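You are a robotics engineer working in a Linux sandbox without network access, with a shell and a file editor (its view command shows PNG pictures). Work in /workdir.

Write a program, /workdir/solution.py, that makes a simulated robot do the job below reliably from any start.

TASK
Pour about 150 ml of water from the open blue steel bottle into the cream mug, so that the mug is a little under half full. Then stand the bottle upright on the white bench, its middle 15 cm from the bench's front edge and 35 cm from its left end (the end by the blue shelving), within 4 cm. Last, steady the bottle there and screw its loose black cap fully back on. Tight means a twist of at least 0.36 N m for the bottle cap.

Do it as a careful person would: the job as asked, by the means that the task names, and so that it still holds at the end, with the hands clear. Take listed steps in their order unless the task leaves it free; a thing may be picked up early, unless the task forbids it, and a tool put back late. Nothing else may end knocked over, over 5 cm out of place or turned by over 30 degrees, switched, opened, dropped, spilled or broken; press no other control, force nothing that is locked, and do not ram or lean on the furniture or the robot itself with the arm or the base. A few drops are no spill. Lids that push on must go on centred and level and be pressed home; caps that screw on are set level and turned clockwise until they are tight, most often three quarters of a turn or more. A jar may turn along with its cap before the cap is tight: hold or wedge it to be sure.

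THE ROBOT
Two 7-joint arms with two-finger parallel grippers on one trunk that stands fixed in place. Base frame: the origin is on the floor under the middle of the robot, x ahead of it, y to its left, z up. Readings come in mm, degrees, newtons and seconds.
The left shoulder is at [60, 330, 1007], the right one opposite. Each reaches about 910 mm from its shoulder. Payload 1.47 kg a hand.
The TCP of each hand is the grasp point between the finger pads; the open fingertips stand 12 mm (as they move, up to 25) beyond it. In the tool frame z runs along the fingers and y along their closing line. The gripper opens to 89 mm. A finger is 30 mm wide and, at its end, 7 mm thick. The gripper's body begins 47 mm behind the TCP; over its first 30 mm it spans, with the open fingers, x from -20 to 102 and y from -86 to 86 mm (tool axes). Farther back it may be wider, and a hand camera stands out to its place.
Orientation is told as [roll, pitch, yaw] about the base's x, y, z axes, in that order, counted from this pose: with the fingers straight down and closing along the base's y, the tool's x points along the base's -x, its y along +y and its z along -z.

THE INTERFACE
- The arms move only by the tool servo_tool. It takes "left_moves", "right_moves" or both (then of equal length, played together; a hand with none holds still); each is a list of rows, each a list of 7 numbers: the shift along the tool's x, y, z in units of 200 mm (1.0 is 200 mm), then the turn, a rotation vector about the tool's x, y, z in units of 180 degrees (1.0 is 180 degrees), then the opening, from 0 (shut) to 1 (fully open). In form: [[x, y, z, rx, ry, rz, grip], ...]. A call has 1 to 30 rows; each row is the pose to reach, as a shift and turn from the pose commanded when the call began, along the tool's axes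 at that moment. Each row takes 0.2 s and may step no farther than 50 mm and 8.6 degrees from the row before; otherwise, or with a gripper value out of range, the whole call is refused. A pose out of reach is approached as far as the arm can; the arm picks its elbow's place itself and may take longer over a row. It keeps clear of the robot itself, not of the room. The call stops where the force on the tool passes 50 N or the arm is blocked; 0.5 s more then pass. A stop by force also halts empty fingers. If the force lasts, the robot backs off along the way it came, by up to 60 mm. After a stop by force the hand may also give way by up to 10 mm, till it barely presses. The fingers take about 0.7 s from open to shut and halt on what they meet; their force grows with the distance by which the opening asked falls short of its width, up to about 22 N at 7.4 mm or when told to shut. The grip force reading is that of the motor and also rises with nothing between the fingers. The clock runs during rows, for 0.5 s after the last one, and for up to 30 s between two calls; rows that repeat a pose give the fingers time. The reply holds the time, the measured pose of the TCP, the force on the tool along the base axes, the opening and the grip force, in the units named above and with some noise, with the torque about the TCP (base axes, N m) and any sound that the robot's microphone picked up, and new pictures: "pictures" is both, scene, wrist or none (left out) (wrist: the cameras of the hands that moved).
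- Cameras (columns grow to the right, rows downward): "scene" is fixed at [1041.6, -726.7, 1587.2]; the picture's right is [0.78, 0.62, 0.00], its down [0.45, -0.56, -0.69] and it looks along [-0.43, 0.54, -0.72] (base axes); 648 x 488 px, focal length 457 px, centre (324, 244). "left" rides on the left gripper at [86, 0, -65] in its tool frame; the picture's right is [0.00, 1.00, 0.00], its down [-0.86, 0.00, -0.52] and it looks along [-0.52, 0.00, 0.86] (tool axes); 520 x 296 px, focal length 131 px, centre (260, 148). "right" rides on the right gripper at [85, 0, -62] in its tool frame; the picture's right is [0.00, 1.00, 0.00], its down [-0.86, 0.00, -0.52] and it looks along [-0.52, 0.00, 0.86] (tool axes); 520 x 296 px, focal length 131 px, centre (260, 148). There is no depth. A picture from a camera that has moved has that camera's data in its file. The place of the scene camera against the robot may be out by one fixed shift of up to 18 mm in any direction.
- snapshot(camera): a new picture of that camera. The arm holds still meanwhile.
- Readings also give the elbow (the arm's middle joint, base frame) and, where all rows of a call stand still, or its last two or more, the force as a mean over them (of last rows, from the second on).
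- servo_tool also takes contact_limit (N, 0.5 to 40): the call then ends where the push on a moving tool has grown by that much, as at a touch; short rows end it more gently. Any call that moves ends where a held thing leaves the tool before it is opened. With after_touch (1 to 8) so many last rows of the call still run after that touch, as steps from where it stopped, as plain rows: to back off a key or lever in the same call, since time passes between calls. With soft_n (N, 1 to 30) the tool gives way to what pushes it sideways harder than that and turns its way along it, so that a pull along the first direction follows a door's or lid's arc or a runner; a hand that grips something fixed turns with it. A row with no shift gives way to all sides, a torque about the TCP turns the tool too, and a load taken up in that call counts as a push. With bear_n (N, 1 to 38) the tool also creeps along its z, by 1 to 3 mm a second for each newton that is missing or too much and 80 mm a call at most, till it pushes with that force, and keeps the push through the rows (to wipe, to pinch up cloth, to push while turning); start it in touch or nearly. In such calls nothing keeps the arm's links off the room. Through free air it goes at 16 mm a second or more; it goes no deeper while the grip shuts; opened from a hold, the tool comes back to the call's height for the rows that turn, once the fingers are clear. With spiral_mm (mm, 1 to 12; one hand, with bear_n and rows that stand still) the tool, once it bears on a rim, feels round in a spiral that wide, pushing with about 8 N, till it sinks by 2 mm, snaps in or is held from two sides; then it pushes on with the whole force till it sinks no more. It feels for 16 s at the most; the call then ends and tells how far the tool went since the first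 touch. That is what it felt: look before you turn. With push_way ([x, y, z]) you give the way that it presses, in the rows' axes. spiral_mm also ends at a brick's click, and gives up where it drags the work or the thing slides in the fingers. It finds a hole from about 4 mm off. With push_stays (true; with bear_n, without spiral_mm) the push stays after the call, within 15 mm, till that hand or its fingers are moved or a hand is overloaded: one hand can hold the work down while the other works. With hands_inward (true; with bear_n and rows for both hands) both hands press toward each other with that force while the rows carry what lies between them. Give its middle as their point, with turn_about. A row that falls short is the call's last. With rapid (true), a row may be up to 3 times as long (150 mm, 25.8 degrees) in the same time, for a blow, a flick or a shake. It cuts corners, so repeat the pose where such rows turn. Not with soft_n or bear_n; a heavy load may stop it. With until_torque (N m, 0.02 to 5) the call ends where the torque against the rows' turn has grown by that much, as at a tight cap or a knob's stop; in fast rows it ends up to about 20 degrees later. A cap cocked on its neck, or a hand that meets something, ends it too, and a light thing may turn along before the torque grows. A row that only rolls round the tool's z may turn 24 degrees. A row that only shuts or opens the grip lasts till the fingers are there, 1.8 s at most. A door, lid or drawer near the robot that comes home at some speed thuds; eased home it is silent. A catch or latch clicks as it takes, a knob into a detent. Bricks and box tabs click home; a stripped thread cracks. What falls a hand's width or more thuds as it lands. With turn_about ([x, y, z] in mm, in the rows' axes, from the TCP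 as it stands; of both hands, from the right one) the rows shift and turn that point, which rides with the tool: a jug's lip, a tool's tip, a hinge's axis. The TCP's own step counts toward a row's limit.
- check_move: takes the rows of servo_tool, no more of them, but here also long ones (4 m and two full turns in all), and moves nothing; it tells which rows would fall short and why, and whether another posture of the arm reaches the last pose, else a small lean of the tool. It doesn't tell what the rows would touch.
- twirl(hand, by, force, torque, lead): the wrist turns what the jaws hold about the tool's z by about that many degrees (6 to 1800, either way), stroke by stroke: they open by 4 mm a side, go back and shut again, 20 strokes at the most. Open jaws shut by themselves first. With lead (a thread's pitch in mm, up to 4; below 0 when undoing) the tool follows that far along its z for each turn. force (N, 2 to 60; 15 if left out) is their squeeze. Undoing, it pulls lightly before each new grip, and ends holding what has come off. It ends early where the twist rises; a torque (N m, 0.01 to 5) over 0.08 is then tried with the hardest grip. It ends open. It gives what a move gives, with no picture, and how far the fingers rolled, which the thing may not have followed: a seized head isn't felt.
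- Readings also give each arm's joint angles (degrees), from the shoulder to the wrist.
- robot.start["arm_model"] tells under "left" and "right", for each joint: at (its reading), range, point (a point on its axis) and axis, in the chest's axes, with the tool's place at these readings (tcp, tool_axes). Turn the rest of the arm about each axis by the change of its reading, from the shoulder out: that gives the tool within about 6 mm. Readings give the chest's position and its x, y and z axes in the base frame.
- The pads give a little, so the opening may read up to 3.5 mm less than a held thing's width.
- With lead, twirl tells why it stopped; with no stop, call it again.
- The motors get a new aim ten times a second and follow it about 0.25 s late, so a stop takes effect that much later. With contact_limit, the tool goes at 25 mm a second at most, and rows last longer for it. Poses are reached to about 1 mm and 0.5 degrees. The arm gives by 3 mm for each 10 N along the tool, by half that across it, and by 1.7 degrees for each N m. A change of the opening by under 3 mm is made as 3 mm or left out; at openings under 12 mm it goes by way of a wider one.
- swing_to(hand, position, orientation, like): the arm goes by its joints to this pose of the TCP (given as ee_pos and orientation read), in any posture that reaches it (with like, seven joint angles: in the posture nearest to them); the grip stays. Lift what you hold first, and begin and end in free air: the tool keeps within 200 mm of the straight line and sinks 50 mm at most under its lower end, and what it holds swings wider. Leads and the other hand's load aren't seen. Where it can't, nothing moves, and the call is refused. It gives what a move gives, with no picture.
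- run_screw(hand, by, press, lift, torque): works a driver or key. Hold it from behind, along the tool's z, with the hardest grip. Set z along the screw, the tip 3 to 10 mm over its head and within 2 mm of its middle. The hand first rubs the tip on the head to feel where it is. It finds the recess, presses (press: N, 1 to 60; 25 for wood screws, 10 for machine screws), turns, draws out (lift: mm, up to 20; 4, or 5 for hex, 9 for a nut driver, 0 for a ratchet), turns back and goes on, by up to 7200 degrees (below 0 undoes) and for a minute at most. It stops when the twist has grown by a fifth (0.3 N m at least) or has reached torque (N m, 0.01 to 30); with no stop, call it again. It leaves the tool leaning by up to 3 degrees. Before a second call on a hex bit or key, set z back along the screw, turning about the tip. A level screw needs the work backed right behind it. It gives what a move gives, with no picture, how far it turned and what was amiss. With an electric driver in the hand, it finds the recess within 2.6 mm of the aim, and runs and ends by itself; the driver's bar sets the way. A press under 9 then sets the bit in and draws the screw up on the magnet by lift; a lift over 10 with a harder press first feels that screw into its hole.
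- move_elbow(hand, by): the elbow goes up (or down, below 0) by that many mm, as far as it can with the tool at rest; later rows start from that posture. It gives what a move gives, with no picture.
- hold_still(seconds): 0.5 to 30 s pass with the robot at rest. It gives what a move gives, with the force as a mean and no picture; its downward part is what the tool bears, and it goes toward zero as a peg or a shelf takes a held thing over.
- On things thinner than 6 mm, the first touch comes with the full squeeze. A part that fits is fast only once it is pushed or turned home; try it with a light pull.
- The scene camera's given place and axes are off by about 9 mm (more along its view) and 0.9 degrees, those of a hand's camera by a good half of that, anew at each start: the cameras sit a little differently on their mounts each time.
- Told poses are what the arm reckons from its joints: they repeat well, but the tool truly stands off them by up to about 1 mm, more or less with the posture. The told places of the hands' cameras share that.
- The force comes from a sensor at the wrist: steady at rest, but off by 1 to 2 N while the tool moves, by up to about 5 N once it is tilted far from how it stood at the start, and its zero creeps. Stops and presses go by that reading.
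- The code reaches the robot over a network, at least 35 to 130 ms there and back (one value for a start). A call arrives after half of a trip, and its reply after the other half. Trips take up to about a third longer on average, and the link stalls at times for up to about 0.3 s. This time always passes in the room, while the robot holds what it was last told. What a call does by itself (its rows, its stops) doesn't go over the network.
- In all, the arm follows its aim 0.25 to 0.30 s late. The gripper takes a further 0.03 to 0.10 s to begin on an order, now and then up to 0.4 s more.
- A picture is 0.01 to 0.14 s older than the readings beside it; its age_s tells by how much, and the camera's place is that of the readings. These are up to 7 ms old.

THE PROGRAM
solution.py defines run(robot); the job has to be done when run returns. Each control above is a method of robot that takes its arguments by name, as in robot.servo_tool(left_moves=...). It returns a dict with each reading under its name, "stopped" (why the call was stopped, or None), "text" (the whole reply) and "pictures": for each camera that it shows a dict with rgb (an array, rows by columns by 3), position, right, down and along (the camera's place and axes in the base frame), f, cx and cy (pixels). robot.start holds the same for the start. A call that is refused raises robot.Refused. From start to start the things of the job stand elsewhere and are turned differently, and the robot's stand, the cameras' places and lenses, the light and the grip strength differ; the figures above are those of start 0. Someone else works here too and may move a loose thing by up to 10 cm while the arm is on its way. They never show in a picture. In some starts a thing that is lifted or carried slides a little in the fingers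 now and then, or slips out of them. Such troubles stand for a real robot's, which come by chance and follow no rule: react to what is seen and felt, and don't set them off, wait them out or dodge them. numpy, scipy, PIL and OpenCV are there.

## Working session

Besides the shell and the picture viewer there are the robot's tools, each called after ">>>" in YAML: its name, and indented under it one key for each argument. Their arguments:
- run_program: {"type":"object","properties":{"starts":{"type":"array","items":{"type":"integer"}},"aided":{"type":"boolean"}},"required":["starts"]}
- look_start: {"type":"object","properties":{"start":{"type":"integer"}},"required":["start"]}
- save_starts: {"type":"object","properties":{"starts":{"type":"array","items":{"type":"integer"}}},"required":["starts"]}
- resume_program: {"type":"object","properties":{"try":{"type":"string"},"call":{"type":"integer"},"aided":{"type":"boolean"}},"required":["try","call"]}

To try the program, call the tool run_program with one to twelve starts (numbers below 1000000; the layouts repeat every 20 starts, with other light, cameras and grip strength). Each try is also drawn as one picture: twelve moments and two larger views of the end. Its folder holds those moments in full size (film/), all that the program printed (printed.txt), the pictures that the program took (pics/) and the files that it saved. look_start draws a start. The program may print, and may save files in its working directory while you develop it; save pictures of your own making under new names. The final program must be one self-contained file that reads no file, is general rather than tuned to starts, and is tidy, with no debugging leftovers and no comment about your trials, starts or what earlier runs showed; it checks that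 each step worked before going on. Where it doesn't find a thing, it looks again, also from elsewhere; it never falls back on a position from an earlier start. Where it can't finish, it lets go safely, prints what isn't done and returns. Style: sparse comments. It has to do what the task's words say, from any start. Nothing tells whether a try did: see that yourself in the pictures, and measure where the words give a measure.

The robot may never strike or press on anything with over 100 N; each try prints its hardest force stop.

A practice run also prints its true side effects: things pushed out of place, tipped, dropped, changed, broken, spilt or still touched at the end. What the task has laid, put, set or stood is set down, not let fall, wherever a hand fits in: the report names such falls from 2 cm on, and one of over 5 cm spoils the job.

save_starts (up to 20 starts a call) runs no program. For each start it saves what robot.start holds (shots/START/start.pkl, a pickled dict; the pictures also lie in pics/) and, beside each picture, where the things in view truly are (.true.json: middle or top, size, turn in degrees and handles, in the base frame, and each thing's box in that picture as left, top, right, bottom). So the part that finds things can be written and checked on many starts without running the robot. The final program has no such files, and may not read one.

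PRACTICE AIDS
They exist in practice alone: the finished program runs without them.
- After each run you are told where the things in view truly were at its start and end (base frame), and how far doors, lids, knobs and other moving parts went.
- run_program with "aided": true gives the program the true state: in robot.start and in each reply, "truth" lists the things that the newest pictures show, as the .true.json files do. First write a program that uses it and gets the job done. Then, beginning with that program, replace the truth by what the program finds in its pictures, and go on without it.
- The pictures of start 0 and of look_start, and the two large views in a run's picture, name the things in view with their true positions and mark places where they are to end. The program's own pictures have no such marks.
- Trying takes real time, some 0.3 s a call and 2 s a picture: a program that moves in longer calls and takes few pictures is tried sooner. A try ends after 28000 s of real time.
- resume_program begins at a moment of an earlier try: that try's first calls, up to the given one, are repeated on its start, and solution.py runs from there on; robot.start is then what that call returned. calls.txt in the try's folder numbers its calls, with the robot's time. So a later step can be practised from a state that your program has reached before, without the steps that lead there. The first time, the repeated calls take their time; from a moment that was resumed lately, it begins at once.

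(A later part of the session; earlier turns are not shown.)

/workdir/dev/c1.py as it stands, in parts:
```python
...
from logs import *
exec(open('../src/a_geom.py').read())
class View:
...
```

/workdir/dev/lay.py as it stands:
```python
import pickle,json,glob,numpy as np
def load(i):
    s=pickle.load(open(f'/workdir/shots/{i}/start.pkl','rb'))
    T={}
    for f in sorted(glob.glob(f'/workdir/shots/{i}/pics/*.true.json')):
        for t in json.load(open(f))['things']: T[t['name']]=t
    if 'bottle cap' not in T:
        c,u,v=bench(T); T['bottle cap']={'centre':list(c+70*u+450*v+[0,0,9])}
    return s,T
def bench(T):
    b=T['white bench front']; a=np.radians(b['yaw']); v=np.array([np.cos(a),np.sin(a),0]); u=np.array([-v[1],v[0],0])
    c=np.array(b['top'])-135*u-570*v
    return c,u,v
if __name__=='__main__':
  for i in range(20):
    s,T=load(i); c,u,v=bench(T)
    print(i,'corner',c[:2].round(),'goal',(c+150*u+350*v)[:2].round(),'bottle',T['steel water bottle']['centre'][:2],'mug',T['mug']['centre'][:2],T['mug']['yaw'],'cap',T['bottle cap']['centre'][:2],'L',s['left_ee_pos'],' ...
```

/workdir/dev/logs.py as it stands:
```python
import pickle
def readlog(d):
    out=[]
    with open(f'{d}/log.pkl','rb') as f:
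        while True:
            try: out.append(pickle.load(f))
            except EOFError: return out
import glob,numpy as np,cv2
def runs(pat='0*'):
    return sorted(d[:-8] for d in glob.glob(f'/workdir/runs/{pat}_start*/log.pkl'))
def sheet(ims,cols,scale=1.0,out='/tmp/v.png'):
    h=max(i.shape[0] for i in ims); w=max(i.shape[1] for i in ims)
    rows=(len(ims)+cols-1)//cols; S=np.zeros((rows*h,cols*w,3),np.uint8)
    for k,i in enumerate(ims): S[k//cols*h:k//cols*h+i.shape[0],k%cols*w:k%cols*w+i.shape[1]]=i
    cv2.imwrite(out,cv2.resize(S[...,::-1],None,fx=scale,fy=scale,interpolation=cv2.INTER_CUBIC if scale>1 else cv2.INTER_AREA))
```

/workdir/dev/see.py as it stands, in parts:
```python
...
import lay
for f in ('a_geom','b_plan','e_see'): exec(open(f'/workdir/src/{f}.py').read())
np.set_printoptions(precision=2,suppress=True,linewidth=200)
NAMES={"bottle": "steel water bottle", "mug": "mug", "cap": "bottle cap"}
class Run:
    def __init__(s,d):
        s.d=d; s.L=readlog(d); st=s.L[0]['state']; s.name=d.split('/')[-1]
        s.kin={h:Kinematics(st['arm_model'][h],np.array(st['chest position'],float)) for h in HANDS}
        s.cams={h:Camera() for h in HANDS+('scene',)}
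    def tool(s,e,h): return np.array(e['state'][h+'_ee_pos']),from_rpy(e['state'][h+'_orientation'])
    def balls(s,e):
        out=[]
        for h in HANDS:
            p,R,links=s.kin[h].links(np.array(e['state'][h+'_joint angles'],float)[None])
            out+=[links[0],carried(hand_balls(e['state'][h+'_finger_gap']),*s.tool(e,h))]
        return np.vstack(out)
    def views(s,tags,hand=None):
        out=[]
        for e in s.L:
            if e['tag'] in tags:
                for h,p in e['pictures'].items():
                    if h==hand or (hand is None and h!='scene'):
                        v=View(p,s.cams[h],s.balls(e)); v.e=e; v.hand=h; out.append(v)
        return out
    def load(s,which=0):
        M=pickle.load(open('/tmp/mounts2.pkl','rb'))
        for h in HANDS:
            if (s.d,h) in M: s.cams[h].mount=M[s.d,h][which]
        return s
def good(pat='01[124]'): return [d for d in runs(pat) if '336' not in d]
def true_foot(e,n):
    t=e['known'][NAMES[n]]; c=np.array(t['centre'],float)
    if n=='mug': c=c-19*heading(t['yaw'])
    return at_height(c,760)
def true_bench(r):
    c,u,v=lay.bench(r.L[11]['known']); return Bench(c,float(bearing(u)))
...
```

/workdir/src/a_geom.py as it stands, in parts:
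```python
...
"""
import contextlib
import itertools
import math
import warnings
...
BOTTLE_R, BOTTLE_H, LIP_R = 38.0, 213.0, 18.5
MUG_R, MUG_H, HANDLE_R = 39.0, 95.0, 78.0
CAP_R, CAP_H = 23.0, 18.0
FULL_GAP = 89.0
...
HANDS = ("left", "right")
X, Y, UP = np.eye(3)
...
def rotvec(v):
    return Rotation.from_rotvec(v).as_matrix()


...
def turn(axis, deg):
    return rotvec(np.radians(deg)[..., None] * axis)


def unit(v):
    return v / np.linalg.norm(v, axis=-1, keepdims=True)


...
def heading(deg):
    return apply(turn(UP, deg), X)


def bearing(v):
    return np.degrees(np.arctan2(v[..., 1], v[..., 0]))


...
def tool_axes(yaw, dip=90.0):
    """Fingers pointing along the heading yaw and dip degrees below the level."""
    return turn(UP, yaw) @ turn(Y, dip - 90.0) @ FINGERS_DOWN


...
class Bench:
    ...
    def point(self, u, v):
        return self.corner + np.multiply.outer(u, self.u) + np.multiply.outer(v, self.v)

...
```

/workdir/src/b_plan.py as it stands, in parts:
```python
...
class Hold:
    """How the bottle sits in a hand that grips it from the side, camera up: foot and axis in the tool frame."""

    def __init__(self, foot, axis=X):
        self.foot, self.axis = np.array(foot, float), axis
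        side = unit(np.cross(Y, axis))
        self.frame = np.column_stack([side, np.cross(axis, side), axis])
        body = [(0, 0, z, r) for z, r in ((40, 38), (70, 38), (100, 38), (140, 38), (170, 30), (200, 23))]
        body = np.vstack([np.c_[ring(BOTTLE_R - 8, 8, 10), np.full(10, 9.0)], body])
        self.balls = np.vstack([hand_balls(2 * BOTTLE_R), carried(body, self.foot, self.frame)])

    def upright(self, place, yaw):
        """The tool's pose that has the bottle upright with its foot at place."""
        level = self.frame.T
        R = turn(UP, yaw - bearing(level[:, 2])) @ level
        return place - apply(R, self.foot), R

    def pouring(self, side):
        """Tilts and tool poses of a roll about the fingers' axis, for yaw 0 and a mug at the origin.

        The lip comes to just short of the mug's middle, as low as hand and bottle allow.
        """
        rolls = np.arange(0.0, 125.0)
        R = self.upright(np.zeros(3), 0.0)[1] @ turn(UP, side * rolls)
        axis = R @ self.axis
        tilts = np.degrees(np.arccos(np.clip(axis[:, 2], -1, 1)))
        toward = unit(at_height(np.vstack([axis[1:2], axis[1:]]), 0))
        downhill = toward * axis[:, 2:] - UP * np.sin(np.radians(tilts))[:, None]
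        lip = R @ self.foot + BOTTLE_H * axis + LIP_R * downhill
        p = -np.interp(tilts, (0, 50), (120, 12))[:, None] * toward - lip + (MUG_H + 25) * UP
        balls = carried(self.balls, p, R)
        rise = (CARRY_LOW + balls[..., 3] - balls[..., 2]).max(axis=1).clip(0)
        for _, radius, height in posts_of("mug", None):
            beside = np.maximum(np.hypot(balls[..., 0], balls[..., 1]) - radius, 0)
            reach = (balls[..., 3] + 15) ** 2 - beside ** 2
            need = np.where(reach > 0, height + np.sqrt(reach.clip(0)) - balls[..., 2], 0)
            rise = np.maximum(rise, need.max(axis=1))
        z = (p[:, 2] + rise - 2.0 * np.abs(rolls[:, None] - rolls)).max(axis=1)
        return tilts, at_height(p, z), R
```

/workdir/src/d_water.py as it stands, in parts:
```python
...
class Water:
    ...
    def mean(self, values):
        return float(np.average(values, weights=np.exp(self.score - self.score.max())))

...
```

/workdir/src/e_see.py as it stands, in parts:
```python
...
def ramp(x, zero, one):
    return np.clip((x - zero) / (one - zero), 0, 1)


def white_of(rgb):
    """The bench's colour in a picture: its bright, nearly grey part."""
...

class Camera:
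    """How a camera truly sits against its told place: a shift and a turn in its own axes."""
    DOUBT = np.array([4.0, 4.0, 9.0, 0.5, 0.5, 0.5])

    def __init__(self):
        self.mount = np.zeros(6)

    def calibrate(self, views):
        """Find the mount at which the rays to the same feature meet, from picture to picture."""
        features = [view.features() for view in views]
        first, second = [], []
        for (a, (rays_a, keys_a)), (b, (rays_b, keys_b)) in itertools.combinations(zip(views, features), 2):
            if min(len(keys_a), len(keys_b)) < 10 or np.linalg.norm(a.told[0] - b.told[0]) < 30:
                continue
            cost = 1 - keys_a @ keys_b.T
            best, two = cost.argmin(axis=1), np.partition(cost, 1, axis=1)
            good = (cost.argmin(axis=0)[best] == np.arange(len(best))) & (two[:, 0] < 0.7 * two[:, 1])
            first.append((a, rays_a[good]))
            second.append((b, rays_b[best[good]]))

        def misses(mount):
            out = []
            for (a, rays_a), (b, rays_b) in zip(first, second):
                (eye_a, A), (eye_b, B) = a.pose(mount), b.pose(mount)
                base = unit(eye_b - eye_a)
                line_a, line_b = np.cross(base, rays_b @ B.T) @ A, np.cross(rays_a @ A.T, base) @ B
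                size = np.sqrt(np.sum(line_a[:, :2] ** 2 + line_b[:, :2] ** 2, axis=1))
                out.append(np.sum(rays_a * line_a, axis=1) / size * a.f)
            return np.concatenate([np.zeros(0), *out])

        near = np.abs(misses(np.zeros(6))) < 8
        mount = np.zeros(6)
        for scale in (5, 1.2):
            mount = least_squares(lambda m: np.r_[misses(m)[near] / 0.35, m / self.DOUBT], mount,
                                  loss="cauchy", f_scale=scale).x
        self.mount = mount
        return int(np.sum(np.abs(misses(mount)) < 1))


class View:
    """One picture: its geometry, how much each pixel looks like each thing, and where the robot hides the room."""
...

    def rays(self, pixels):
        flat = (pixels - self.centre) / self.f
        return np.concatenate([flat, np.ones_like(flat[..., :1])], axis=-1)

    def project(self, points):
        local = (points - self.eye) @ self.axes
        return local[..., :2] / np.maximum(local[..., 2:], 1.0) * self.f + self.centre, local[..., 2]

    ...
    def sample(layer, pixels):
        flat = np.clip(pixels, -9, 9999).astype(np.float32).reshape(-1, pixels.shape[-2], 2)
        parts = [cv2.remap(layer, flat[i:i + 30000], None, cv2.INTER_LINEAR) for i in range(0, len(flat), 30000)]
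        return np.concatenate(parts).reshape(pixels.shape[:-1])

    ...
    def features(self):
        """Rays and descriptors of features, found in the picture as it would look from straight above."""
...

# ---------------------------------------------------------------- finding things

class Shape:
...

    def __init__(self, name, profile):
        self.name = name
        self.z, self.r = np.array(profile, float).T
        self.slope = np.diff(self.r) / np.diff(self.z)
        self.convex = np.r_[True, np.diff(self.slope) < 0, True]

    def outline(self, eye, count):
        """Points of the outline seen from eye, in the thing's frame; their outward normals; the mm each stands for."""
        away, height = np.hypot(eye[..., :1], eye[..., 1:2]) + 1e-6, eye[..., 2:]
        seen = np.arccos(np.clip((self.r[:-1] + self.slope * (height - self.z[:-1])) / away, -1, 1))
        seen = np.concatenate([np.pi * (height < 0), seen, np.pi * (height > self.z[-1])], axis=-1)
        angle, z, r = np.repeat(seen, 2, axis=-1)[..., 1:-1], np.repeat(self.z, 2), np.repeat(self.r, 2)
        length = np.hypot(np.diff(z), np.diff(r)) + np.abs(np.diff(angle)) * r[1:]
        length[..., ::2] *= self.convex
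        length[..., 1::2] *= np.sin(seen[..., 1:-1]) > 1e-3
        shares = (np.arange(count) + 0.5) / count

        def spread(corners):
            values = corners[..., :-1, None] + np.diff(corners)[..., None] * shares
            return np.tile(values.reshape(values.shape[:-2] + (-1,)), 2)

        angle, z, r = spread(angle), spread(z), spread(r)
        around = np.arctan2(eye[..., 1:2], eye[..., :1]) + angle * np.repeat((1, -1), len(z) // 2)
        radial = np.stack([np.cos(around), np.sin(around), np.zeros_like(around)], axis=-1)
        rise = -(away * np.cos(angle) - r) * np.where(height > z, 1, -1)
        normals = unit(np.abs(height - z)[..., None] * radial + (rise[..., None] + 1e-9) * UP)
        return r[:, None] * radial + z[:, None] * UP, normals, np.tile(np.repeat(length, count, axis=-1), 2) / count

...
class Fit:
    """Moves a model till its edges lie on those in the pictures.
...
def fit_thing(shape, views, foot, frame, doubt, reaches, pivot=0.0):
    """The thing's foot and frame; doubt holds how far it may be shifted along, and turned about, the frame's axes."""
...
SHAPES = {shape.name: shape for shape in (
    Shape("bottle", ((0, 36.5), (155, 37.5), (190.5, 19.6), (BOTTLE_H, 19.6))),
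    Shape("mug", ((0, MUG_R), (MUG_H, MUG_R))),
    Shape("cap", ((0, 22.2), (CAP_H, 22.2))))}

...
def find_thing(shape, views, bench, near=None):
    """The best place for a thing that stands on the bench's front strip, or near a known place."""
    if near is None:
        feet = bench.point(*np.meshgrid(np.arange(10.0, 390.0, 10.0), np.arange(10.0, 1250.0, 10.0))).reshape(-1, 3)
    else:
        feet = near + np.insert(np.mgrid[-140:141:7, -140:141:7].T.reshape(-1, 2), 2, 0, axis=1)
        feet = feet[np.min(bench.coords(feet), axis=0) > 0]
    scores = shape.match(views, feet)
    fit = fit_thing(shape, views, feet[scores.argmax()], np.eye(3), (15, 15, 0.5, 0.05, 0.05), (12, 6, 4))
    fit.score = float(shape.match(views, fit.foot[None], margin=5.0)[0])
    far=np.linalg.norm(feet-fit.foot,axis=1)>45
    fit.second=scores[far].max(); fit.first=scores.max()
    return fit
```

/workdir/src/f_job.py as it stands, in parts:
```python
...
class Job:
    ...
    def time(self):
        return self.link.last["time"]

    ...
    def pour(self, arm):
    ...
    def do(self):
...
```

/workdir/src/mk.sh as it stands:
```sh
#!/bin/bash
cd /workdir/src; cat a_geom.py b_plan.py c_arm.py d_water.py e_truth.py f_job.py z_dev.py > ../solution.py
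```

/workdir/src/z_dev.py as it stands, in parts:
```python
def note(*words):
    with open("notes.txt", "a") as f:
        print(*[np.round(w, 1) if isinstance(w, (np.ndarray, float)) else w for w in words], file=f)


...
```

```bash
cd /workdir/dev; cat > f1.py <<'E'
from see import *
for d in good()[:12]:
    r=Run(d)
    for h in HANDS:
        rows=[]
        for e in r.L:
            if e['tag'] in('tour','hover','approach 85','approach 55','approach 28','stood','cap 265','cap 130','done','start'):
                p,R=r.tool(e,h); g=e['state'][h+'_finger_gap']
                if g>80 or (60<g<70): rows.append((e['state']['time'],R,np.array(e['state'][h+'_force'])))
        A=np.vstack([np.c_[R,np.eye(3)] for t,R,f in rows]); b=np.concatenate([f for t,R,f in rows])
        x=np.linalg.lstsq(A,b,rcond=None)[0]
        print(r.name,h[0],len(rows),x,'rms',np.std(b).round(2),np.std(A@x-b).round(2))
E
python3 f1.py; python3 - <<'E'
import pickle,glob
for f in sorted(glob.glob('/workdir/runs/01[24]*/pour.pkl'))[:2]:
    p=pickle.load(open(f,'rb')); print(f,p['weight'],p['hand'],p['side'])
    print([(round(r[1]),round(r[2]),round(r[3],2),round(r[4])) for r in p['record'] if r[0]=='weigh'])
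E
```

```text
011_start0 l 20 [ 0.06  0.01  0.33 -0.28 -0.01  0.49] rms 0.37 0.29
011_start0 r 24 [ 1.1   0.87  1.45 -1.62 -0.76  2.24] rms 1.97 1.37
011_start1 l 20 [ 0.01 -0.02 -0.6  -0.08 -0.07 -0.67] rms 0.22 0.2
011_start1 r 24 [-0.05  0.04 -0.12 -0.19 -0.01 -0.17] rms 0.21 0.2
012_start10 l 20 [-0.04  0.   -0.07  0.05  0.21 -0.1 ] rms 0.22 0.19
012_start10 r 24 [ 0.   -0.06  0.11  0.12  0.12  0.04] rms 0.15 0.11
012_start11 l 20 [-0.21 -0.22  0.52  0.22 -0.01  0.26] rms 0.45 0.34
012_start11 r 24 [-0.3  -0.45 -0.11  0.53  0.33  0.02] rms 0.5 0.38
012_start12 l 18 [ 0.08 -0.17 -0.97 -0.31 -0.04 -1.11] rms 0.59 0.42
012_start12 r 18 [ 0.   -0.13 -0.35  0.04  0.12 -0.43] rms 0.17 0.14
012_start13 l 20 [ 0.02 -0.04  0.01  0.27  0.16  0.04] rms 0.26 0.24
012_start13 r 24 [-0.12  0.03 -0.08  0.03 -0.04 -0.03] rms 0.16 0.13
012_start2 l 20 [ 0.16  0.49  0.03  0.14 -0.32  0.08] rms 0.63 0.48
012_start2 r 24 [ 0.25 -0.14  0.25 -0.01  0.15  0.55] rms 0.4 0.31
012_start3 l 18 [-0.18 -0.24 -0.27 -0.11  0.48 -0.47] rms 0.6 0.42
012_start3 r 18 [ 0.07  0.18  1.08 -0.26 -0.16  1.21] rms 0.47 0.42
012_start4 l 20 [ 0.15 -0.12 -0.38  0.22  0.08 -0.19] rms 0.22 0.17
012_start4 r 24 [-0.51 -0.2  -0.46  0.48  0.11 -0.65] rms 0.81 0.67
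012_start5 l 18 [ 0.06 -0.16 -0.33  0.11 -0.19 -0.39] rms 0.3 0.24
012_start5 r 18 [-0.07  0.03  0.24 -0.01 -0.11  0.24] rms 0.15 0.13
012_start6 l 20 [-0.11  0.08 -0.05 -0.06 -0.09  0.15] rms 0.21 0.15
012_start6 r 24 [-0.29 -0.31 -0.07  0.56  0.37 -0.26] rms 0.53 0.35
012_start7 l 18 [ 0.14  0.08 -0.05 -0.29  0.05  0.08] rms 0.34 0.27
012_start7 r 18 [ 0.25  0.38  0.02 -0.18 -0.36  0.19] rms 0.35 0.26
/workdir/runs/012_start10/pour.pkl -0.11750000000000013 left 1.0
[(88, 100, 2.65, 0), (90, 99, 2.16, 0), (92, 100, 1.96, 0), (94, 104, 2.11, 0), (96, 107, 1.85, 0), (98, 111, 1.86, 0), (100, 114, 1.87, 0), (103, 96, 1.89, 0), (105, 95, 1.82, 0), (107, 96, 1.76, 0), (109, 95, 1.76, 0), (111, 96, 1.79, 0), (113, 100, 1.65, 0), (115, 103, 1.62, 0), (117, 107, 1.69, 0), (119, 110, 1.71, 0), (121, 114, 1.56, 0), (124, 96, 1.75, 0), (126, 95, 1.76, 0), (128, 96, 1.62, 0), (130, 95, 1.78, 0), (132, 96, 1.72, 0), (134, 99, 1.67, 0), (136, 103, 1.63, 0), (138, 106, 1.72, 0), (140, 110, 1.69, 0), (142, 113, 1.74, 0), (145, 96, 1.68, 0), (147, 95, 1.74, 0), (149, 96, 1.71, 0), (151, 95, 1.68, 0), (153, 96, 1.59, 0), (155, 95, 1.74, 0), (157, 96, 1.6, 0), (159, 95, 1.72, 0)]
/workdir/runs/012_start11/pour.pkl 4.715833333333334 left 1.0
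[(81, 72, 4.9, 0), (82, 71, 4.89, 0), (84, 72, 4.75, 0), (86, 76, 4.96, 0), (88, 79, 5.2, 0), (90, 83, 4.93, 3), (91, 83, 4.98, 3), (93, 86, 4.6, 17), (94, 86, 4.39, 42), (95, 86, 4.25, 64), (96, 86, 4.17, 75), (97, 86, 4.1, 81), (99, 87, 4.05, 95), (100, 87, 3.93, 105), (102, 88, 4.03, 115), (103, 88, 3.92, 125), (104, 88, 3.85, 132), (105, 88, 3.78, 139), (106, 88, 3.73, 145), (108, 78, 3.52, 148), (110, 77, 3.58, 147), (112, 78, 3.68, 145), (114, 77, 3.43, 146), (116, 78, 3.54, 146), (118, 77, 3.6, 146), (120, 78, 3.34, 147), (122, 77, 3.88, 146), (123, 78, 3.82, 145), (125, 77, 3.66, 144)]
```

View /workdir/start0/pics/000_scene.png

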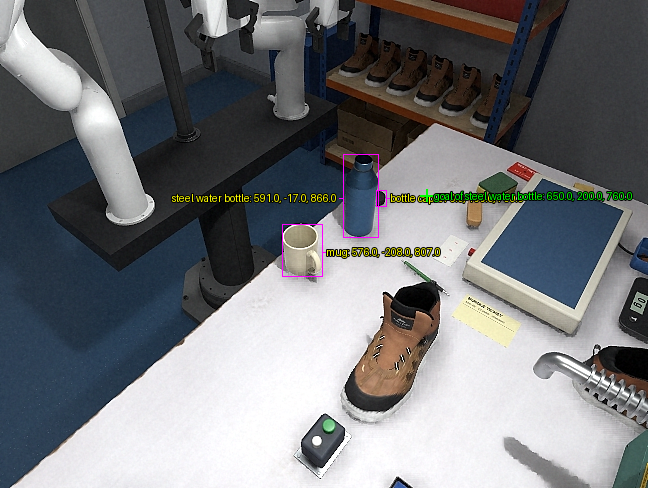

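```bash
cd /workdir/dev; cat > f2.py <<'E'
from see import *
for d in good()[:14]:
    r=Run(d)
    for h in HANDS:
        rows=[]
        for e in r.L:
            if e['tag'] in('tour','hover','approach 85','approach 55','approach 28','stood','cap 265','cap 130','done','start'):
                p,R=r.tool(e,h); g=e['state'][h+'_finger_gap']
                if g>80 or (60<g<70): rows.append((e['state']['time'],R,np.array(e['state'][h+'_force'])))
        R0=rows[0][1]; b=np.concatenate([f for t,R,f in rows]); out=[]
        for mode in 'abc':
            def A_(t,R):
                dg=R[2]-R0[2]
                M={'a':R@np.kron(np.eye(3),dg),'b':np.c_[R@np.kron(np.eye(3),dg),R*t/200],'c':np.c_[R@np.diag(dg),R*t/200]}[mode]
                return M
            A=np.vstack([A_(t,R) for t,R,f in rows]); x=np.linalg.lstsq(A,b,rcond=1e-3)[0]; out.append(np.std(A@x-b).round(2))
            if mode=='b': xb=x
        print(r.name,h[0],len(rows),'rms',np.std(b).round(2),out,xb)
E
python3 f2.py
```

```text
011_start0 l 20 rms 0.37 [np.float64(0.21), np.float64(0.18), np.float64(0.23)] [ -0.59 -18.9    1.61  -0.34 -26.4    0.42   0.12  -7.44  -0.34  -0.06  -0.32  -0.19]
011_start0 r 24 rms 1.97 [np.float64(0.46), np.float64(0.45), np.float64(0.9)] [-3.92 77.34 10.8  -0.24 34.42  2.09 -3.51  5.56  0.92 -0.88 -0.08  0.51]
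011_start1 l 20 rms 0.22 [np.float64(0.19), np.float64(0.18), np.float64(0.19)] [-1.84 -2.    3.34 -1.44 30.72  4.15  0.03 -1.72  0.18 -0.11  0.26  0.03]
011_start1 r 24 rms 0.21 [np.float64(0.21), np.float64(0.18), np.float64(0.19)] [ -0.59  15.69   0.51   0.02  10.44   0.14   0.29 -14.91  -0.68  -0.18  -0.42   0.27]
012_start10 l 20 rms 0.22 [np.float64(0.13), np.float64(0.12), np.float64(0.19)] [  0.38 -31.97  -0.71   0.53 -17.58  -0.98  -0.1   17.31   0.13   0.05  -0.04   0.12]
012_start10 r 24 rms 0.15 [np.float64(0.13), np.float64(0.12), np.float64(0.13)] [ 0.12 -4.33 -0.32 -0.36 -8.27  0.29  0.34 -1.65 -0.19  0.22 -0.02  0.1 ]
012_start11 l 20 rms 0.45 [np.float64(0.26), np.float64(0.23), np.float64(0.29)] [  0.55 -26.79  -0.87  -0.63  46.82   1.17  -0.26  -7.93   1.24  -0.26  -0.39   0.22]
012_start11 r 24 rms 0.5 [np.float64(0.32), np.float64(0.32), np.float64(0.39)] [ 0.06 25.95 -0.59 -0.83  4.31 -0.52 -0.69  7.95  1.2   0.27  0.04 -0.05]
012_start12 l 18 rms 0.59 [np.float64(0.32), np.float64(0.31), np.float64(0.41)] [ -0.32  57.68  -0.97   0.58 -29.36  -1.22   1.97  39.04  -3.35   0.03  -0.4   -0.04]
012_start12 r 18 rms 0.17 [np.float64(0.11), np.float64(0.07), np.float64(0.13)] [-0.78 -4.23  1.7   0.66 -8.09 -4.08  0.4  12.08 -2.2   0.06  0.09  0.44]
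012_start13 l 20 rms 0.26 [np.float64(0.25), np.float64(0.23), np.float64(0.24)] [  0.52 -23.34  -0.39  -0.34  30.68   0.11  -0.43   3.91   0.3   -0.17  -0.37   0.05]
012_start13 r 24 rms 0.16 [np.float64(0.14), np.float64(0.13), np.float64(0.13)] [-0.02  4.23  0.21  0.17  4.61 -0.3   0.33 -9.23 -0.1  -0.29  0.15 -0.27]
012_start2 l 20 rms 0.63 [np.float64(0.15), np.float64(0.14), np.float64(0.56)] [  0.36 -14.51  -0.24  -0.1  -24.76   2.11   0.03   7.11   0.22  -0.01   0.16  -0.2 ]
012_start2 r 24 rms 0.4 [np.float64(0.13), np.float64(0.12), np.float64(0.16)] [  0.41  10.36   0.37   0.13  10.15  -0.87  -0.37 -34.65   0.32   0.4   -0.09  -0.05]
012_start3 l 18 rms 0.6 [np.float64(0.25), np.float64(0.24), np.float64(0.48)] [ -1.01 -23.58   0.33   0.62  32.07  -2.28   1.08   1.46  -1.6    0.14   0.25   0.41]
012_start3 r 18 rms 0.47 [np.float64(0.23), np.float64(0.21), np.float64(0.29)] [ -1.39 -14.47   9.51   1.87   9.04  -3.41  -1.68  -4.36  -1.06  -0.17  -0.3    0.29]
012_start4 l 20 rms 0.22 [np.float64(0.18), np.float64(0.16), np.float64(0.17)] [  0.24 -21.54  -0.12  -0.05  -4.67  -0.23   0.06  19.24  -0.56  -0.11  -0.31  -0.02]
012_start4 r 24 rms 0.81 [np.float64(0.26), np.float64(0.22), np.float64(0.33)] [  1.39  51.12  -3.58   0.09 -45.86   0.32   0.71   9.45   1.03  -0.21  -0.26  -0.58]
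012_start5 l 18 rms 0.3 [np.float64(0.22), np.float64(0.2), np.float64(0.22)] [  0.08  -6.83  -0.64   0.07   5.56  -0.38   0.43 -12.79  -0.18   0.15  -0.27  -0.53]
012_start5 r 18 rms 0.15 [np.float64(0.1), np.float64(0.09), np.float64(0.12)] [-0.82 14.02  2.81  0.8   5.56 -2.9  -0.88  0.96  1.11 -0.03  0.09  0.27]
012_start6 l 20 rms 0.21 [np.float64(0.12), np.float64(0.1), np.float64(0.13)] [  0.    70.71   0.21   0.35 -35.11  -0.29  -0.33  -1.24   0.15  -0.21   0.07  -0.14]
012_start6 r 24 rms 0.53 [np.float64(0.19), np.float64(0.16), np.float64(0.34)] [ -0.58  11.22  -0.38  -0.06 -25.58  -1.89   1.44   1.44  -0.93   0.3    0.47   0.1 ]
012_start7 l 18 rms 0.34 [np.float64(0.27), np.float64(0.22), np.float64(0.28)] [-0.27 -4.74  0.18 -0.49 -8.5   1.14 -0.62 32.42  0.53  0.69 -0.51 -0.37]
012_start7 r 18 rms 0.35 [np.float64(0.2), np.float64(0.16), np.float64(0.27)] [  1.35 107.38  -4.25   2.28 -49.91  -1.69   0.14 -65.21  -2.84   0.52  -0.19  -0.31]
012_start8 l 20 rms 0.58 [np.float64(0.26), np.float64(0.22), np.float64(0.51)] [ -0.06   5.43   0.62  -0.73 -19.37   2.43   0.38  26.4   -0.7   -0.29  -0.08  -0.3 ]
012_start8 r 24 rms 0.63 [np.float64(0.27), np.float64(0.26), np.float64(0.41)] [  0.56  -9.57  -0.9    1.18  -0.52   0.87  -0.76 -10.78   1.36  -0.    -0.24   0.1 ]
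012_start9 l 20 rms 0.33 [np.float64(0.24), np.float64(0.24), np.float64(0.28)] [  0.44 -62.38   0.42   1.23  13.29  -6.53  -0.03 -14.54   0.82  -0.05  -0.15  -0.03]
012_start9 r 24 rms 1.58 [np.float64(0.46), np.float64(0.38), np.float64(0.48)] [  -2.42  105.02    2.25   -0.1  -134.97    0.89   -0.48  -56.34   -3.45    0.43   -1.24   -0.14]
```

```bash
cd /workdir/src; cp -r /workdir/src /workdir/dev/src_aided; python3 - <<'E'
s=open('e_see.py').read()
a=s.index('class Camera:'); b=s.index('# ---------------------------------------------------------------- finding things')
new='''class Camera:
    """How a camera truly sits against its told place: a shift and a turn in its own axes."""
    DOUBT = np.array([4.0, 4.0, 9.0, 0.5, 0.5, 0.5])

    def __init__(self, free_rows):
        self.mount, self.free_rows, self.calibrated = np.zeros(6), free_rows, False

    def calibrate(self, views):
        """From pictures of an open hand's camera, taken at several places."""
        self.calibrated = self.match_features(views) > 80
        for view in views:
            view.aim()
        self.match_fingers([view.uncovered() for view in views])
        for view in views:
            view.aim()

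    def match_features(self, views):
        """Find the mount at which the rays to the same feature meet; returns for how many they do."""
        pairs = []
        for (a, rays_a, keys_a), (b, rays_b, keys_b) in itertools.combinations([(v, *v.features()) for v in views], 2):
            if min(len(keys_a), len(keys_b)) < 10 or np.linalg.norm(a.eye - b.eye) < 30:
                continue
            cost = 1 - keys_a @ keys_b.T
            best, two = cost.argmin(axis=1), np.partition(cost, 1, axis=1)
            good = (cost.argmin(axis=0)[best] == np.arange(len(best))) & (two[:, 0] < 0.7 * two[:, 1])
            pairs.append((a, rays_a[good], b, rays_b[best[good]]))

        def misses(mount):
            out = [np.zeros(0)]
            for a, rays_a, b, rays_b in pairs:
                (eye_a, A), (eye_b, B) = a.pose(mount), b.pose(mount)
                base = unit(eye_b - eye_a)
                line_a, line_b = np.cross(base, rays_b @ B.T) @ A, np.cross(rays_a @ A.T, base) @ B
                size = np.sqrt(np.sum(line_a[:, :2] ** 2 + line_b[:, :2] ** 2, axis=1))
                out.append(np.sum(rays_a * line_a, axis=1) / size * a.f)
            return np.concatenate(out)

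        near = np.abs(misses(self.mount)) < 8
        for scale in (5, 1.2):
            self.mount = least_squares(lambda m: np.r_[misses(m)[near] / 0.35, m / self.DOUBT], self.mount,
                                       loss="cauchy", f_scale=scale).x
        return int(np.sum(np.abs(misses(self.mount)) < 1))

    def match_fingers(self, views):
        """Shift the mount so that the open fingers' edges show where they are."""
        x, y, z = 15.7, FULL_GAP / 2 - 0.1, 10.0
        lines = np.array([((1.4 - x, y, -27), (1.4 - x, y, z - 5), -Y), ((-10, y, z), (12, y, z), -Y),
                          ((x, y + 2.5, z), (x, y + 5.5, z), UP), ((x, y + 7, z - 3), (x, y + 7, -5), Y)])
        starts, ends, outward = np.concatenate([lines, lines * (1, -1, 1)]).repeat(10, axis=0).swapaxes(0, 1)
        points = starts + (ends - starts) * np.tile(np.linspace(0, 1, 10), 8)[:, None]
        p, R = views[0].tool
        normals = unit(np.cross(ends - starts, points - (views[0].eye - p) @ R))
        normals *= np.sign(np.sum(normals * outward, axis=1))[:, None]

        def model(shift, view):
            place, axes = view.tool
            return (points + shift) @ axes.T + place, normals @ axes.T, np.linalg.norm(ends - starts, axis=1) / 5, normals

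        fit = Fit("finger", views, model, (3, 3, 3), (6, 3, 2))
        note("fingers", fit.x, round(100 * fit.support), self.mount)
        if fit.support > 0.4:
            self.mount[:3] -= R @ fit.x @ views[0].told[1]


class View:
    """One picture: its geometry, how much each pixel looks like each thing, and where the room is hidden."""

    def __init__(self, picture, camera, robot_balls, tool=None):
        self.camera, self.robot_balls, self.tool, self.f = camera, robot_balls, tool, picture["f"]
        self.centre = np.array([picture["cx"], picture["cy"]]) - 0.5
        self.told = (np.array(picture["position"], float),
                     np.column_stack([picture["right"], picture["down"], picture["along"]]))
        self.raw = np.asarray(picture["rgb"], np.uint8)
        smooth = cv2.GaussianBlur(self.raw.astype(np.float32), (0, 0), 0.7)
        self.rgb = (smooth / white_of(smooth)).astype(np.float32)
        red, green, blue = np.moveaxis(np.log(self.rgb + 0.04), 2, 0)
        light, self.warm, fresh = (red + green + blue) / 3, red - blue, green - (red + blue) / 2
        warm, grey = self.warm, ramp(np.abs(self.warm), 0.16, 0.08)
        self.likeness = {
            "bench": grey * ramp(light, -0.85, -0.55),
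            "cap": grey * ramp(light, -0.55, -0.85),
            "finger": ramp(light, -0.7, -1.1),
            "bottle": np.maximum(ramp(warm, -0.12, -0.3), ramp(light, -2.2, -2.6) * ramp(warm, 0.0, -0.15)),
            "mug": ramp(warm, 0.05, 0.14) * ramp(warm, 0.5, 0.38) * ramp(light, -1.5, -1.1) * ramp(fresh, 0.0, 0.03),
        }
        self.contrast = {"bench": light, "cap": -light, "finger": -light, "bottle": -0.6 * red - warm, "mug": 3 * warm}
        self.aim()

    def shade(self, name):
        """A linear mix of the colours that drops at the thing's edge."""
        mixes = {"bench": (1, 1, 1), "bottle": (-1, 0, 0.3), "mug": (0.5, 0.5, -1)}
        return self.rgb @ np.float32(mixes.get(name, (-1, -1, -1)))

    def pose(self, mount):
        eye, axes = self.told
        return eye + axes @ mount[:3], axes @ rotvec(np.radians(mount[3:]))

    def aim(self):
        """Take over the camera's mount, and work out the depth at which each pixel meets the robot."""
        self.eye, self.axes = self.pose(self.camera.mount)
        self.cover = self.uncovered().behind(self.robot_balls).cover
        self.cover[int(self.camera.free_rows * len(self.cover)):] = 0

    def uncovered(self):
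        view = copy.copy(self)
        view.cover = np.full(self.raw.shape[:2], 1e4, np.float32)
        return view

    def behind(self, balls):
        """This view without what the balls hide."""
        view = copy.copy(self)
        rays = self.rays(np.mgrid[:self.raw.shape[1], :self.raw.shape[0]].T).astype(np.float32)
        lengths = np.linalg.norm(rays, axis=2)
        view.cover = self.cover.copy()
        for centre, radius in zip((balls[:, :3] - self.eye) @ self.axes, balls[:, 3]):
            if centre[2] > -radius and centre @ centre > (radius + 8) ** 2:
                along = rays @ centre.astype(np.float32) / lengths
                hit = along > math.sqrt(centre @ centre - radius ** 2)
                view.cover[hit] = np.minimum(view.cover[hit], (along[hit] - radius) / lengths[hit])
        return view

'''
rest=s[s.index('    def rays(self, pixels):'):b]
s=s[:a]+new+rest+s[b:]
s=s.replace('''    def __init__(self, name, profile):
        self.name = name
''','''    def __init__(self, name, profile, least_score, least_support):
        self.name, self.least_score, self.least_support = name, least_score, least_support
''')
s=s.replace('''    def outline(self, eye, count):''','''    def balls(self, foot, frame=np.eye(3)):
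        z = np.arange(min(self.r[0] / 2, self.z[-1] / 2), self.z[-1], 22.0)
        return np.c_[foot + z[:, None] * frame[:, 2], np.interp(z, self.z, self.r) + 3]

    def outline(self, eye, count):''')
s=s.replace('''19.6), (BOTTLE_H, 19.6))),''','''19.6), (BOTTLE_H, 19.6)), 0.3, 0.4),''').replace('''(MUG_H, MUG_R))),''','''(MUG_H, MUG_R)), 0.3, 0.1),''').replace('''(CAP_H, 22.2))))}''','''(CAP_H, 22.2)), 0.42, 0.75))}''')
s=s.replace('''    far=np.linalg.norm(feet-fit.foot,axis=1)>45
    fit.second=scores[far].max(); fit.first=scores.max()
''','''    fit.found = fit.score > shape.least_score and fit.support > shape.least_support
''')
s+='''

def held_bottle(view):
    """The bottle's foot in the tool frame and its lean in degrees, from the dark ring on its neck and its outline."""
    p, R = view.tool
    frame, heights = R @ Hold.FRAME, np.arange(70.0, 200.0, 0.5)

    def warmth(radius, z):
        points = radius * heading(np.linspace(-45, 45, 9)) + (z - heights)[:, None, None] * UP
        return view.sample(view.warm, view.project(points @ frame.T + p)[0]).mean(axis=1)

    scores = warmth(23, 194) - np.maximum(warmth(19.6, 200.5), warmth(23.5, 185.5))
    height = heights[scores.argmax()]
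    fit = fit_thing(SHAPES["bottle"], [view], p - height * frame[:, 2], frame, (3, 0.7, 2, 0.7, 1.5), (4, 3, 2, 1.5), height)
    grip = (fit.foot + height * fit.frame[:, 2] - p) @ R
    fit.found = scores.max() > 0.3 and fit.support > 0.3
    fit.score, fit.grip_foot, fit.lean = scores.max(), grip * (1, 0, 1) - height * X, np.hypot(*fit.x[3:])
    return fit
'''
open('e_see.py','w').write(s)
g=open('a_geom.py').read().replace('import contextlib\n','import contextlib\nimport copy\n'); open('a_geom.py','w').write(g)
b=open('b_plan.py').read()
b=b.replace('''    """How the bottle sits in a hand that grips it from the side, camera up: foot and axis in the tool frame."""

    def __init__(self, foot, axis=X):
        self.foot, self.axis = np.array(foot, float), axis
        side = unit(np.cross(Y, axis))
        self.frame = np.column_stack([side, np.cross(axis, side), axis])
''','''    """How the bottle sits in a hand that grips it from the side, camera up: its foot in the tool frame."""
    FRAME = np.column_stack([-UP, Y, X])

    def __init__(self, foot):
        self.foot = np.array(foot, float)
''').replace('self.foot, self.frame)','self.foot, self.FRAME)').replace('''        level = self.frame.T
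        R = turn(UP, yaw - bearing(level[:, 2])) @ level
''','''        R = tool_axes(yaw, 0.0)
''').replace('axis = R @ self.axis','axis = R[..., 0]')
open('b_plan.py','w').write(b)
E
cd ../dev; python3 - <<'E'
s=open('see.py').read()
s=s.replace("for f in ('a_geom'","def note(*a): NOTES.append(a)\nNOTES=[]\nfor f in ('a_geom'")
s=s.replace("{h:Camera() for h in HANDS+('scene',)}","{h:Camera(1 if h=='scene' else 0.84) for h in HANDS+('scene',)}")
s=s.replace("v=View(p,s.cams[h],s.balls(e));","v=View(p,s.cams[h],s.balls(e),None if h=='scene' else s.tool(e,h));")
open('see.py','w').write(s)
E
cat > q1.py <<'E'
from see import *
import collections
print(tool_axes(30.,0.)-turn(UP,30-bearing(Hold.FRAME.T[:,2]))@Hold.FRAME.T)
S=collections.defaultdict(list); M={}
for d in good():
  for mode,tags in (('tour',('start','tour')),('more',('start','tour','hover'))):
    r=Run(d); b=true_bench(r); t0=time.time()
    for h in HANDS: r.cams[h].calibrate(r.views(tags,h)); M[d,h,mode]=r.cams[h].mount.copy()
    S['time'].append([time.time()-t0,NOTES[-1][2],NOTES[-2][2]])
    for v in r.views(('cap 265','cap 130','cap 65')):
        p,R=v.tool; t=b.point(70.,450.); f=find_thing(SHAPES['cap'],[v],b,t); S[mode,v.e['tag']].append(np.r_[R.T@(f.foot-t),f.score,f.support])
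    for v in r.views(('approach 55',)):
        p,R=v.tool; t=true_foot(v.e,'bottle'); f=find_thing(SHAPES['bottle'],[v],b,t); S[mode,v.e['tag']].append(np.r_[R.T@(f.foot-t),f.score,f.support])
    for v in r.views(('held','tilted')):
        p,R=v.tool; t=v.e['known'][NAMES['bottle']]; c=R.T@(np.array(t['centre'])-p)-106.5*X
        f=held_bottle(v); S[mode,v.e['tag']].append(np.r_[f.grip_foot-c,f.score,f.support,f.lean])
for k,a in S.items(): print(k,len(a),np.mean(a,0),np.std(a,0),np.min(a,0),np.max(a,0))
pickle.dump(M,open('/tmp/mounts3.pkl','wb'))
E
python3 q1.py
```

```text
[[-0.   -1.    0.  ]
 [-0.    1.73  0.  ]
 [-2.    0.   -0.  ]]
time 50 [ 3.58 52.8  55.86] [0.4  5.43 4.81] [ 2.91 43.   47.  ] [ 4.59 69.   66.  ]
('tour', 'cap 265') 25 [ 0.53  0.2  -0.02  0.79  1.  ] [0.88 0.63 0.02 0.03 0.  ] [-1.61 -1.09 -0.05  0.67  1.  ] [2.15 1.32 0.04 0.8  1.  ]
('tour', 'cap 130') 25 [ 0.29  0.13 -0.06  0.77  1.  ] [0.64 0.52 0.06 0.05 0.  ] [-1.98 -1.08 -0.15  0.59  0.99] [1.28 1.08 0.12 0.8  1.  ]
('tour', 'cap 65') 25 [ 0.34  0.09 -0.1   0.65  0.99] [0.6  0.49 0.16 0.1  0.01] [-1.68 -1.22 -0.45  0.49  0.97] [1.5  1.05 0.33 0.8  1.  ]
('tour', 'approach 55') 46 [ 0.24 -0.11  0.19  0.73  0.86] [0.43 0.49 0.79 0.04 0.05] [-0.79 -1.   -1.65  0.65  0.7 ] [1.26 1.28 1.82 0.79 0.95]
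('tour', 'held') 100 [ 0.28 -0.08  0.77  0.6   0.73  0.95] [1.14 0.46 0.86 0.03 0.09 0.61] [-6.82 -1.53 -1.94  0.44  0.34  0.05] [2.06 1.04 3.95 0.68 0.91 4.23]
('tour', 'tilted') 75 [0.24 0.13 0.42 0.57 0.64 0.76] [1.3  0.54 1.02 0.03 0.13 0.55] [-9.66 -1.48 -2.32  0.45  0.32  0.11] [1.78 1.36 2.77 0.64 0.9  3.47]
('more', 'cap 265') 25 [ 0.36  0.14 -0.02  0.79  1.  ] [0.85 0.59 0.02 0.03 0.  ] [-1.58 -1.05 -0.05  0.67  1.  ] [2.19 1.36 0.04 0.8  1.  ]
('more', 'cap 130') 25 [ 0.17  0.11 -0.06  0.77  1.  ] [0.62 0.48 0.06 0.05 0.  ] [-1.9  -1.03 -0.15  0.59  0.99] [1.26 1.1  0.12 0.8  1.  ]
('more', 'cap 65') 25 [ 0.26  0.08 -0.11  0.65  0.99] [0.57 0.45 0.15 0.1  0.01] [-1.57 -1.18 -0.43  0.49  0.97] [1.41 0.99 0.33 0.8  1.  ]
('more', 'approach 55') 46 [ 0.17 -0.1   0.14  0.74  0.86] [0.42 0.48 0.75 0.04 0.05] [-0.8  -1.04 -1.63  0.65  0.69] [1.07 1.24 1.65 0.79 0.95]
('more', 'held') 100 [ 0.23 -0.08  0.73  0.61  0.73  0.89] [1.11 0.46 0.84 0.03 0.08 0.52] [-6.85 -1.53 -2.    0.45  0.36  0.06] [2.1  1.04 3.88 0.68 0.91 2.73]
('more', 'tilted') 75 [0.18 0.13 0.41 0.57 0.64 0.74] [1.31 0.54 0.99 0.03 0.13 0.54] [-9.85 -1.48 -2.25  0.45  0.32  0.1 ] [1.84 1.36 2.66 0.64 0.89 3.47]
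```

```bash
cd /workdir/src; sed -i 's/R = tool_axes(yaw, 0.0)/R = tool_axes(yaw + 180.0, 180.0)/' b_plan.py; sed -i 's/if fit.support > 0.4:/if fit.support > 0.25:/' e_see.py; cd ../dev; cat >> see.py <<'E'
def tuned(d):
    r=Run(d); M=pickle.load(open('/tmp/mounts3.pkl','rb'))
    for h in HANDS: r.cams[h].mount=M[d,h,'tour']
    return r
E
cat > q2.py <<'E'
from see import *
import collections
print(np.abs(tool_axes(210.,180.)-turn(UP,30-bearing(Hold.FRAME.T[:,2]))@Hold.FRAME.T).max())
S=collections.defaultdict(list)
for d in good():
    r=tuned(d); b=true_bench(r)
    for v in r.views(('held','tilted')):
        p,R=v.tool; t=v.e['known'][NAMES['bottle']]; c=R.T@(np.array(t['centre'])-p)-106.5*X
        f=held_bottle(v)
        if abs(f.grip_foot[0]-c[0])>2.5: print(r.name,v.e['tag'],c,f.grip_foot,f.x,f.score,f.support,[x['name'] for x in v.e['truth']].count(NAMES['bottle']),v.e['state']['time'])
    ref={}
    for v in r.views(('start','survey','done'),'scene'):
        P={n:true_foot(v.e if v.e['tag']!='start' else r.L[11],n) for n in NAMES}
        if v.e['tag']=='done': P.pop('cap')
        for n in P:
            w=v.behind(np.vstack([SHAPES[m].balls(P[m]) for m in P if m!=n]))
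            f=find_thing(SHAPES[n],[w],b,P[n]); e=(f.foot-P[n])[:2]
            if v.e['tag']=='survey': ref[n]=e
            if f.found and np.linalg.norm(e)<70: S[v.e['tag'],n].append(np.r_[e-(ref.get(n,0) if v.e['tag']=='done' else 0),f.score,f.support,f.seen])
            else: print(r.name,v.e['tag'],n,f.found,e,round(f.score,2),round(f.support,2),round(f.seen,2))
for k,a in S.items(): print(k,len(a),np.mean(a,0),np.std(a,0),np.min(a,0),np.max(a,0))
E
python3 q2.py
```

```text
2.7755575615628914e-16
012_start10 tilted [-147.58    0.14   -7.47] [-157.25   -0.     -9.39] [ 9.39 -0.12  0.75  0.21  0.71] 0.59028023 0.32078456368868336 1 147.6
012_start10 held [-147.     -0.57   -6.97] [-153.82   -0.     -8.91] [ 8.91 -0.04  3.68  0.26  0.45] 0.5969087 0.4174707563667047 1 165.1
012_start10 held [-146.81   -0.6    -7.66] [-152.73   -0.     -7.79] [ 7.79 -0.18  4.27  0.05  0.73] 0.5936673 0.3366553394135132 1 171.0
012_start10 done bottle False [ 0.51 -0.83] 0.27 0.46 1.0
012_start11 start bottle False [48.52 36.82] 0.04 0.06 1.0
012_start11 survey bottle False [51.97 35.25] 0.07 0.07 1.0
012_start11 done bottle False [ 8.52 39.82] 0.37 0.29 1.0
014_start14 survey mug False [ 12.86 -28.79] 0.27 0.24 0.32
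014_start14 done bottle False [  7.09 -24.61] 0.24 0.64 1.0
014_start17 done bottle False [14.48 40.61] 0.43 0.33 1.0
014_start18 start bottle False [ 2.6  -2.57] 0.03 0.14 1.0
014_start18 survey bottle False [ 2.64 -2.6 ] 0.04 0.14 1.0
014_start18 done bottle False [ 3.57 16.62] 0.24 0.29 1.0
014_start23 done bottle False [18.66 33.38] 0.33 0.36 1.0
014_start45 done bottle False [-5.34  3.57] 0.31 0.34 1.0
('start', 'bottle') 23 [5.12 1.44 0.47 0.71 1.  ] [16.38 13.07  0.08  0.1   0.  ] [-26.63 -25.18   0.36   0.54   1.  ] [50.01 23.05  0.69  0.94  1.  ]
('start', 'mug') 25 [4.85 0.39 0.67 0.68 0.99] [16.72 12.66  0.07  0.13  0.03] [-33.39 -27.24   0.49   0.38   0.87] [44.66 23.04  0.78  0.88  1.  ]
('start', 'cap') 25 [5.56 2.77 0.77 1.   0.98] [15.57 13.74  0.06  0.    0.11] [-28.37 -26.6    0.55   0.99   0.44] [46.43 28.11  0.8   1.    1.  ]
('survey', 'bottle') 23 [5.12 1.42 0.46 0.71 0.98] [16.38 13.1   0.08  0.1   0.07] [-26.58 -25.21   0.36   0.5    0.65] [49.91 23.08  0.69  0.95  1.  ]
('survey', 'mug') 24 [4.5  1.58 0.66 0.69 0.98] [16.88 11.42  0.09  0.11  0.08] [-33.44 -20.94   0.48   0.43   0.63] [44.16 21.92  0.78  0.86  1.  ]
('survey', 'cap') 25 [5.61 2.78 0.78 1.   0.95] [15.54 13.73  0.04  0.    0.15] [-28.28 -26.67   0.67   1.     0.44] [46.41 28.1   0.8   1.    1.  ]
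('done', 'bottle') 14 [1.18 5.04 0.41 0.57 1.  ] [2.04 5.93 0.11 0.14 0.  ] [-1.64  0.55  0.31  0.41  1.  ] [ 6.31 21.74  0.66  0.83  1.  ]
('done', 'mug') 21 [0.28 0.24 0.61 0.56 0.99] [0.87 0.57 0.08 0.14 0.04] [-1.6  -0.52  0.47  0.37  0.79] [2.77 1.41 0.77 0.84 1.  ]
```

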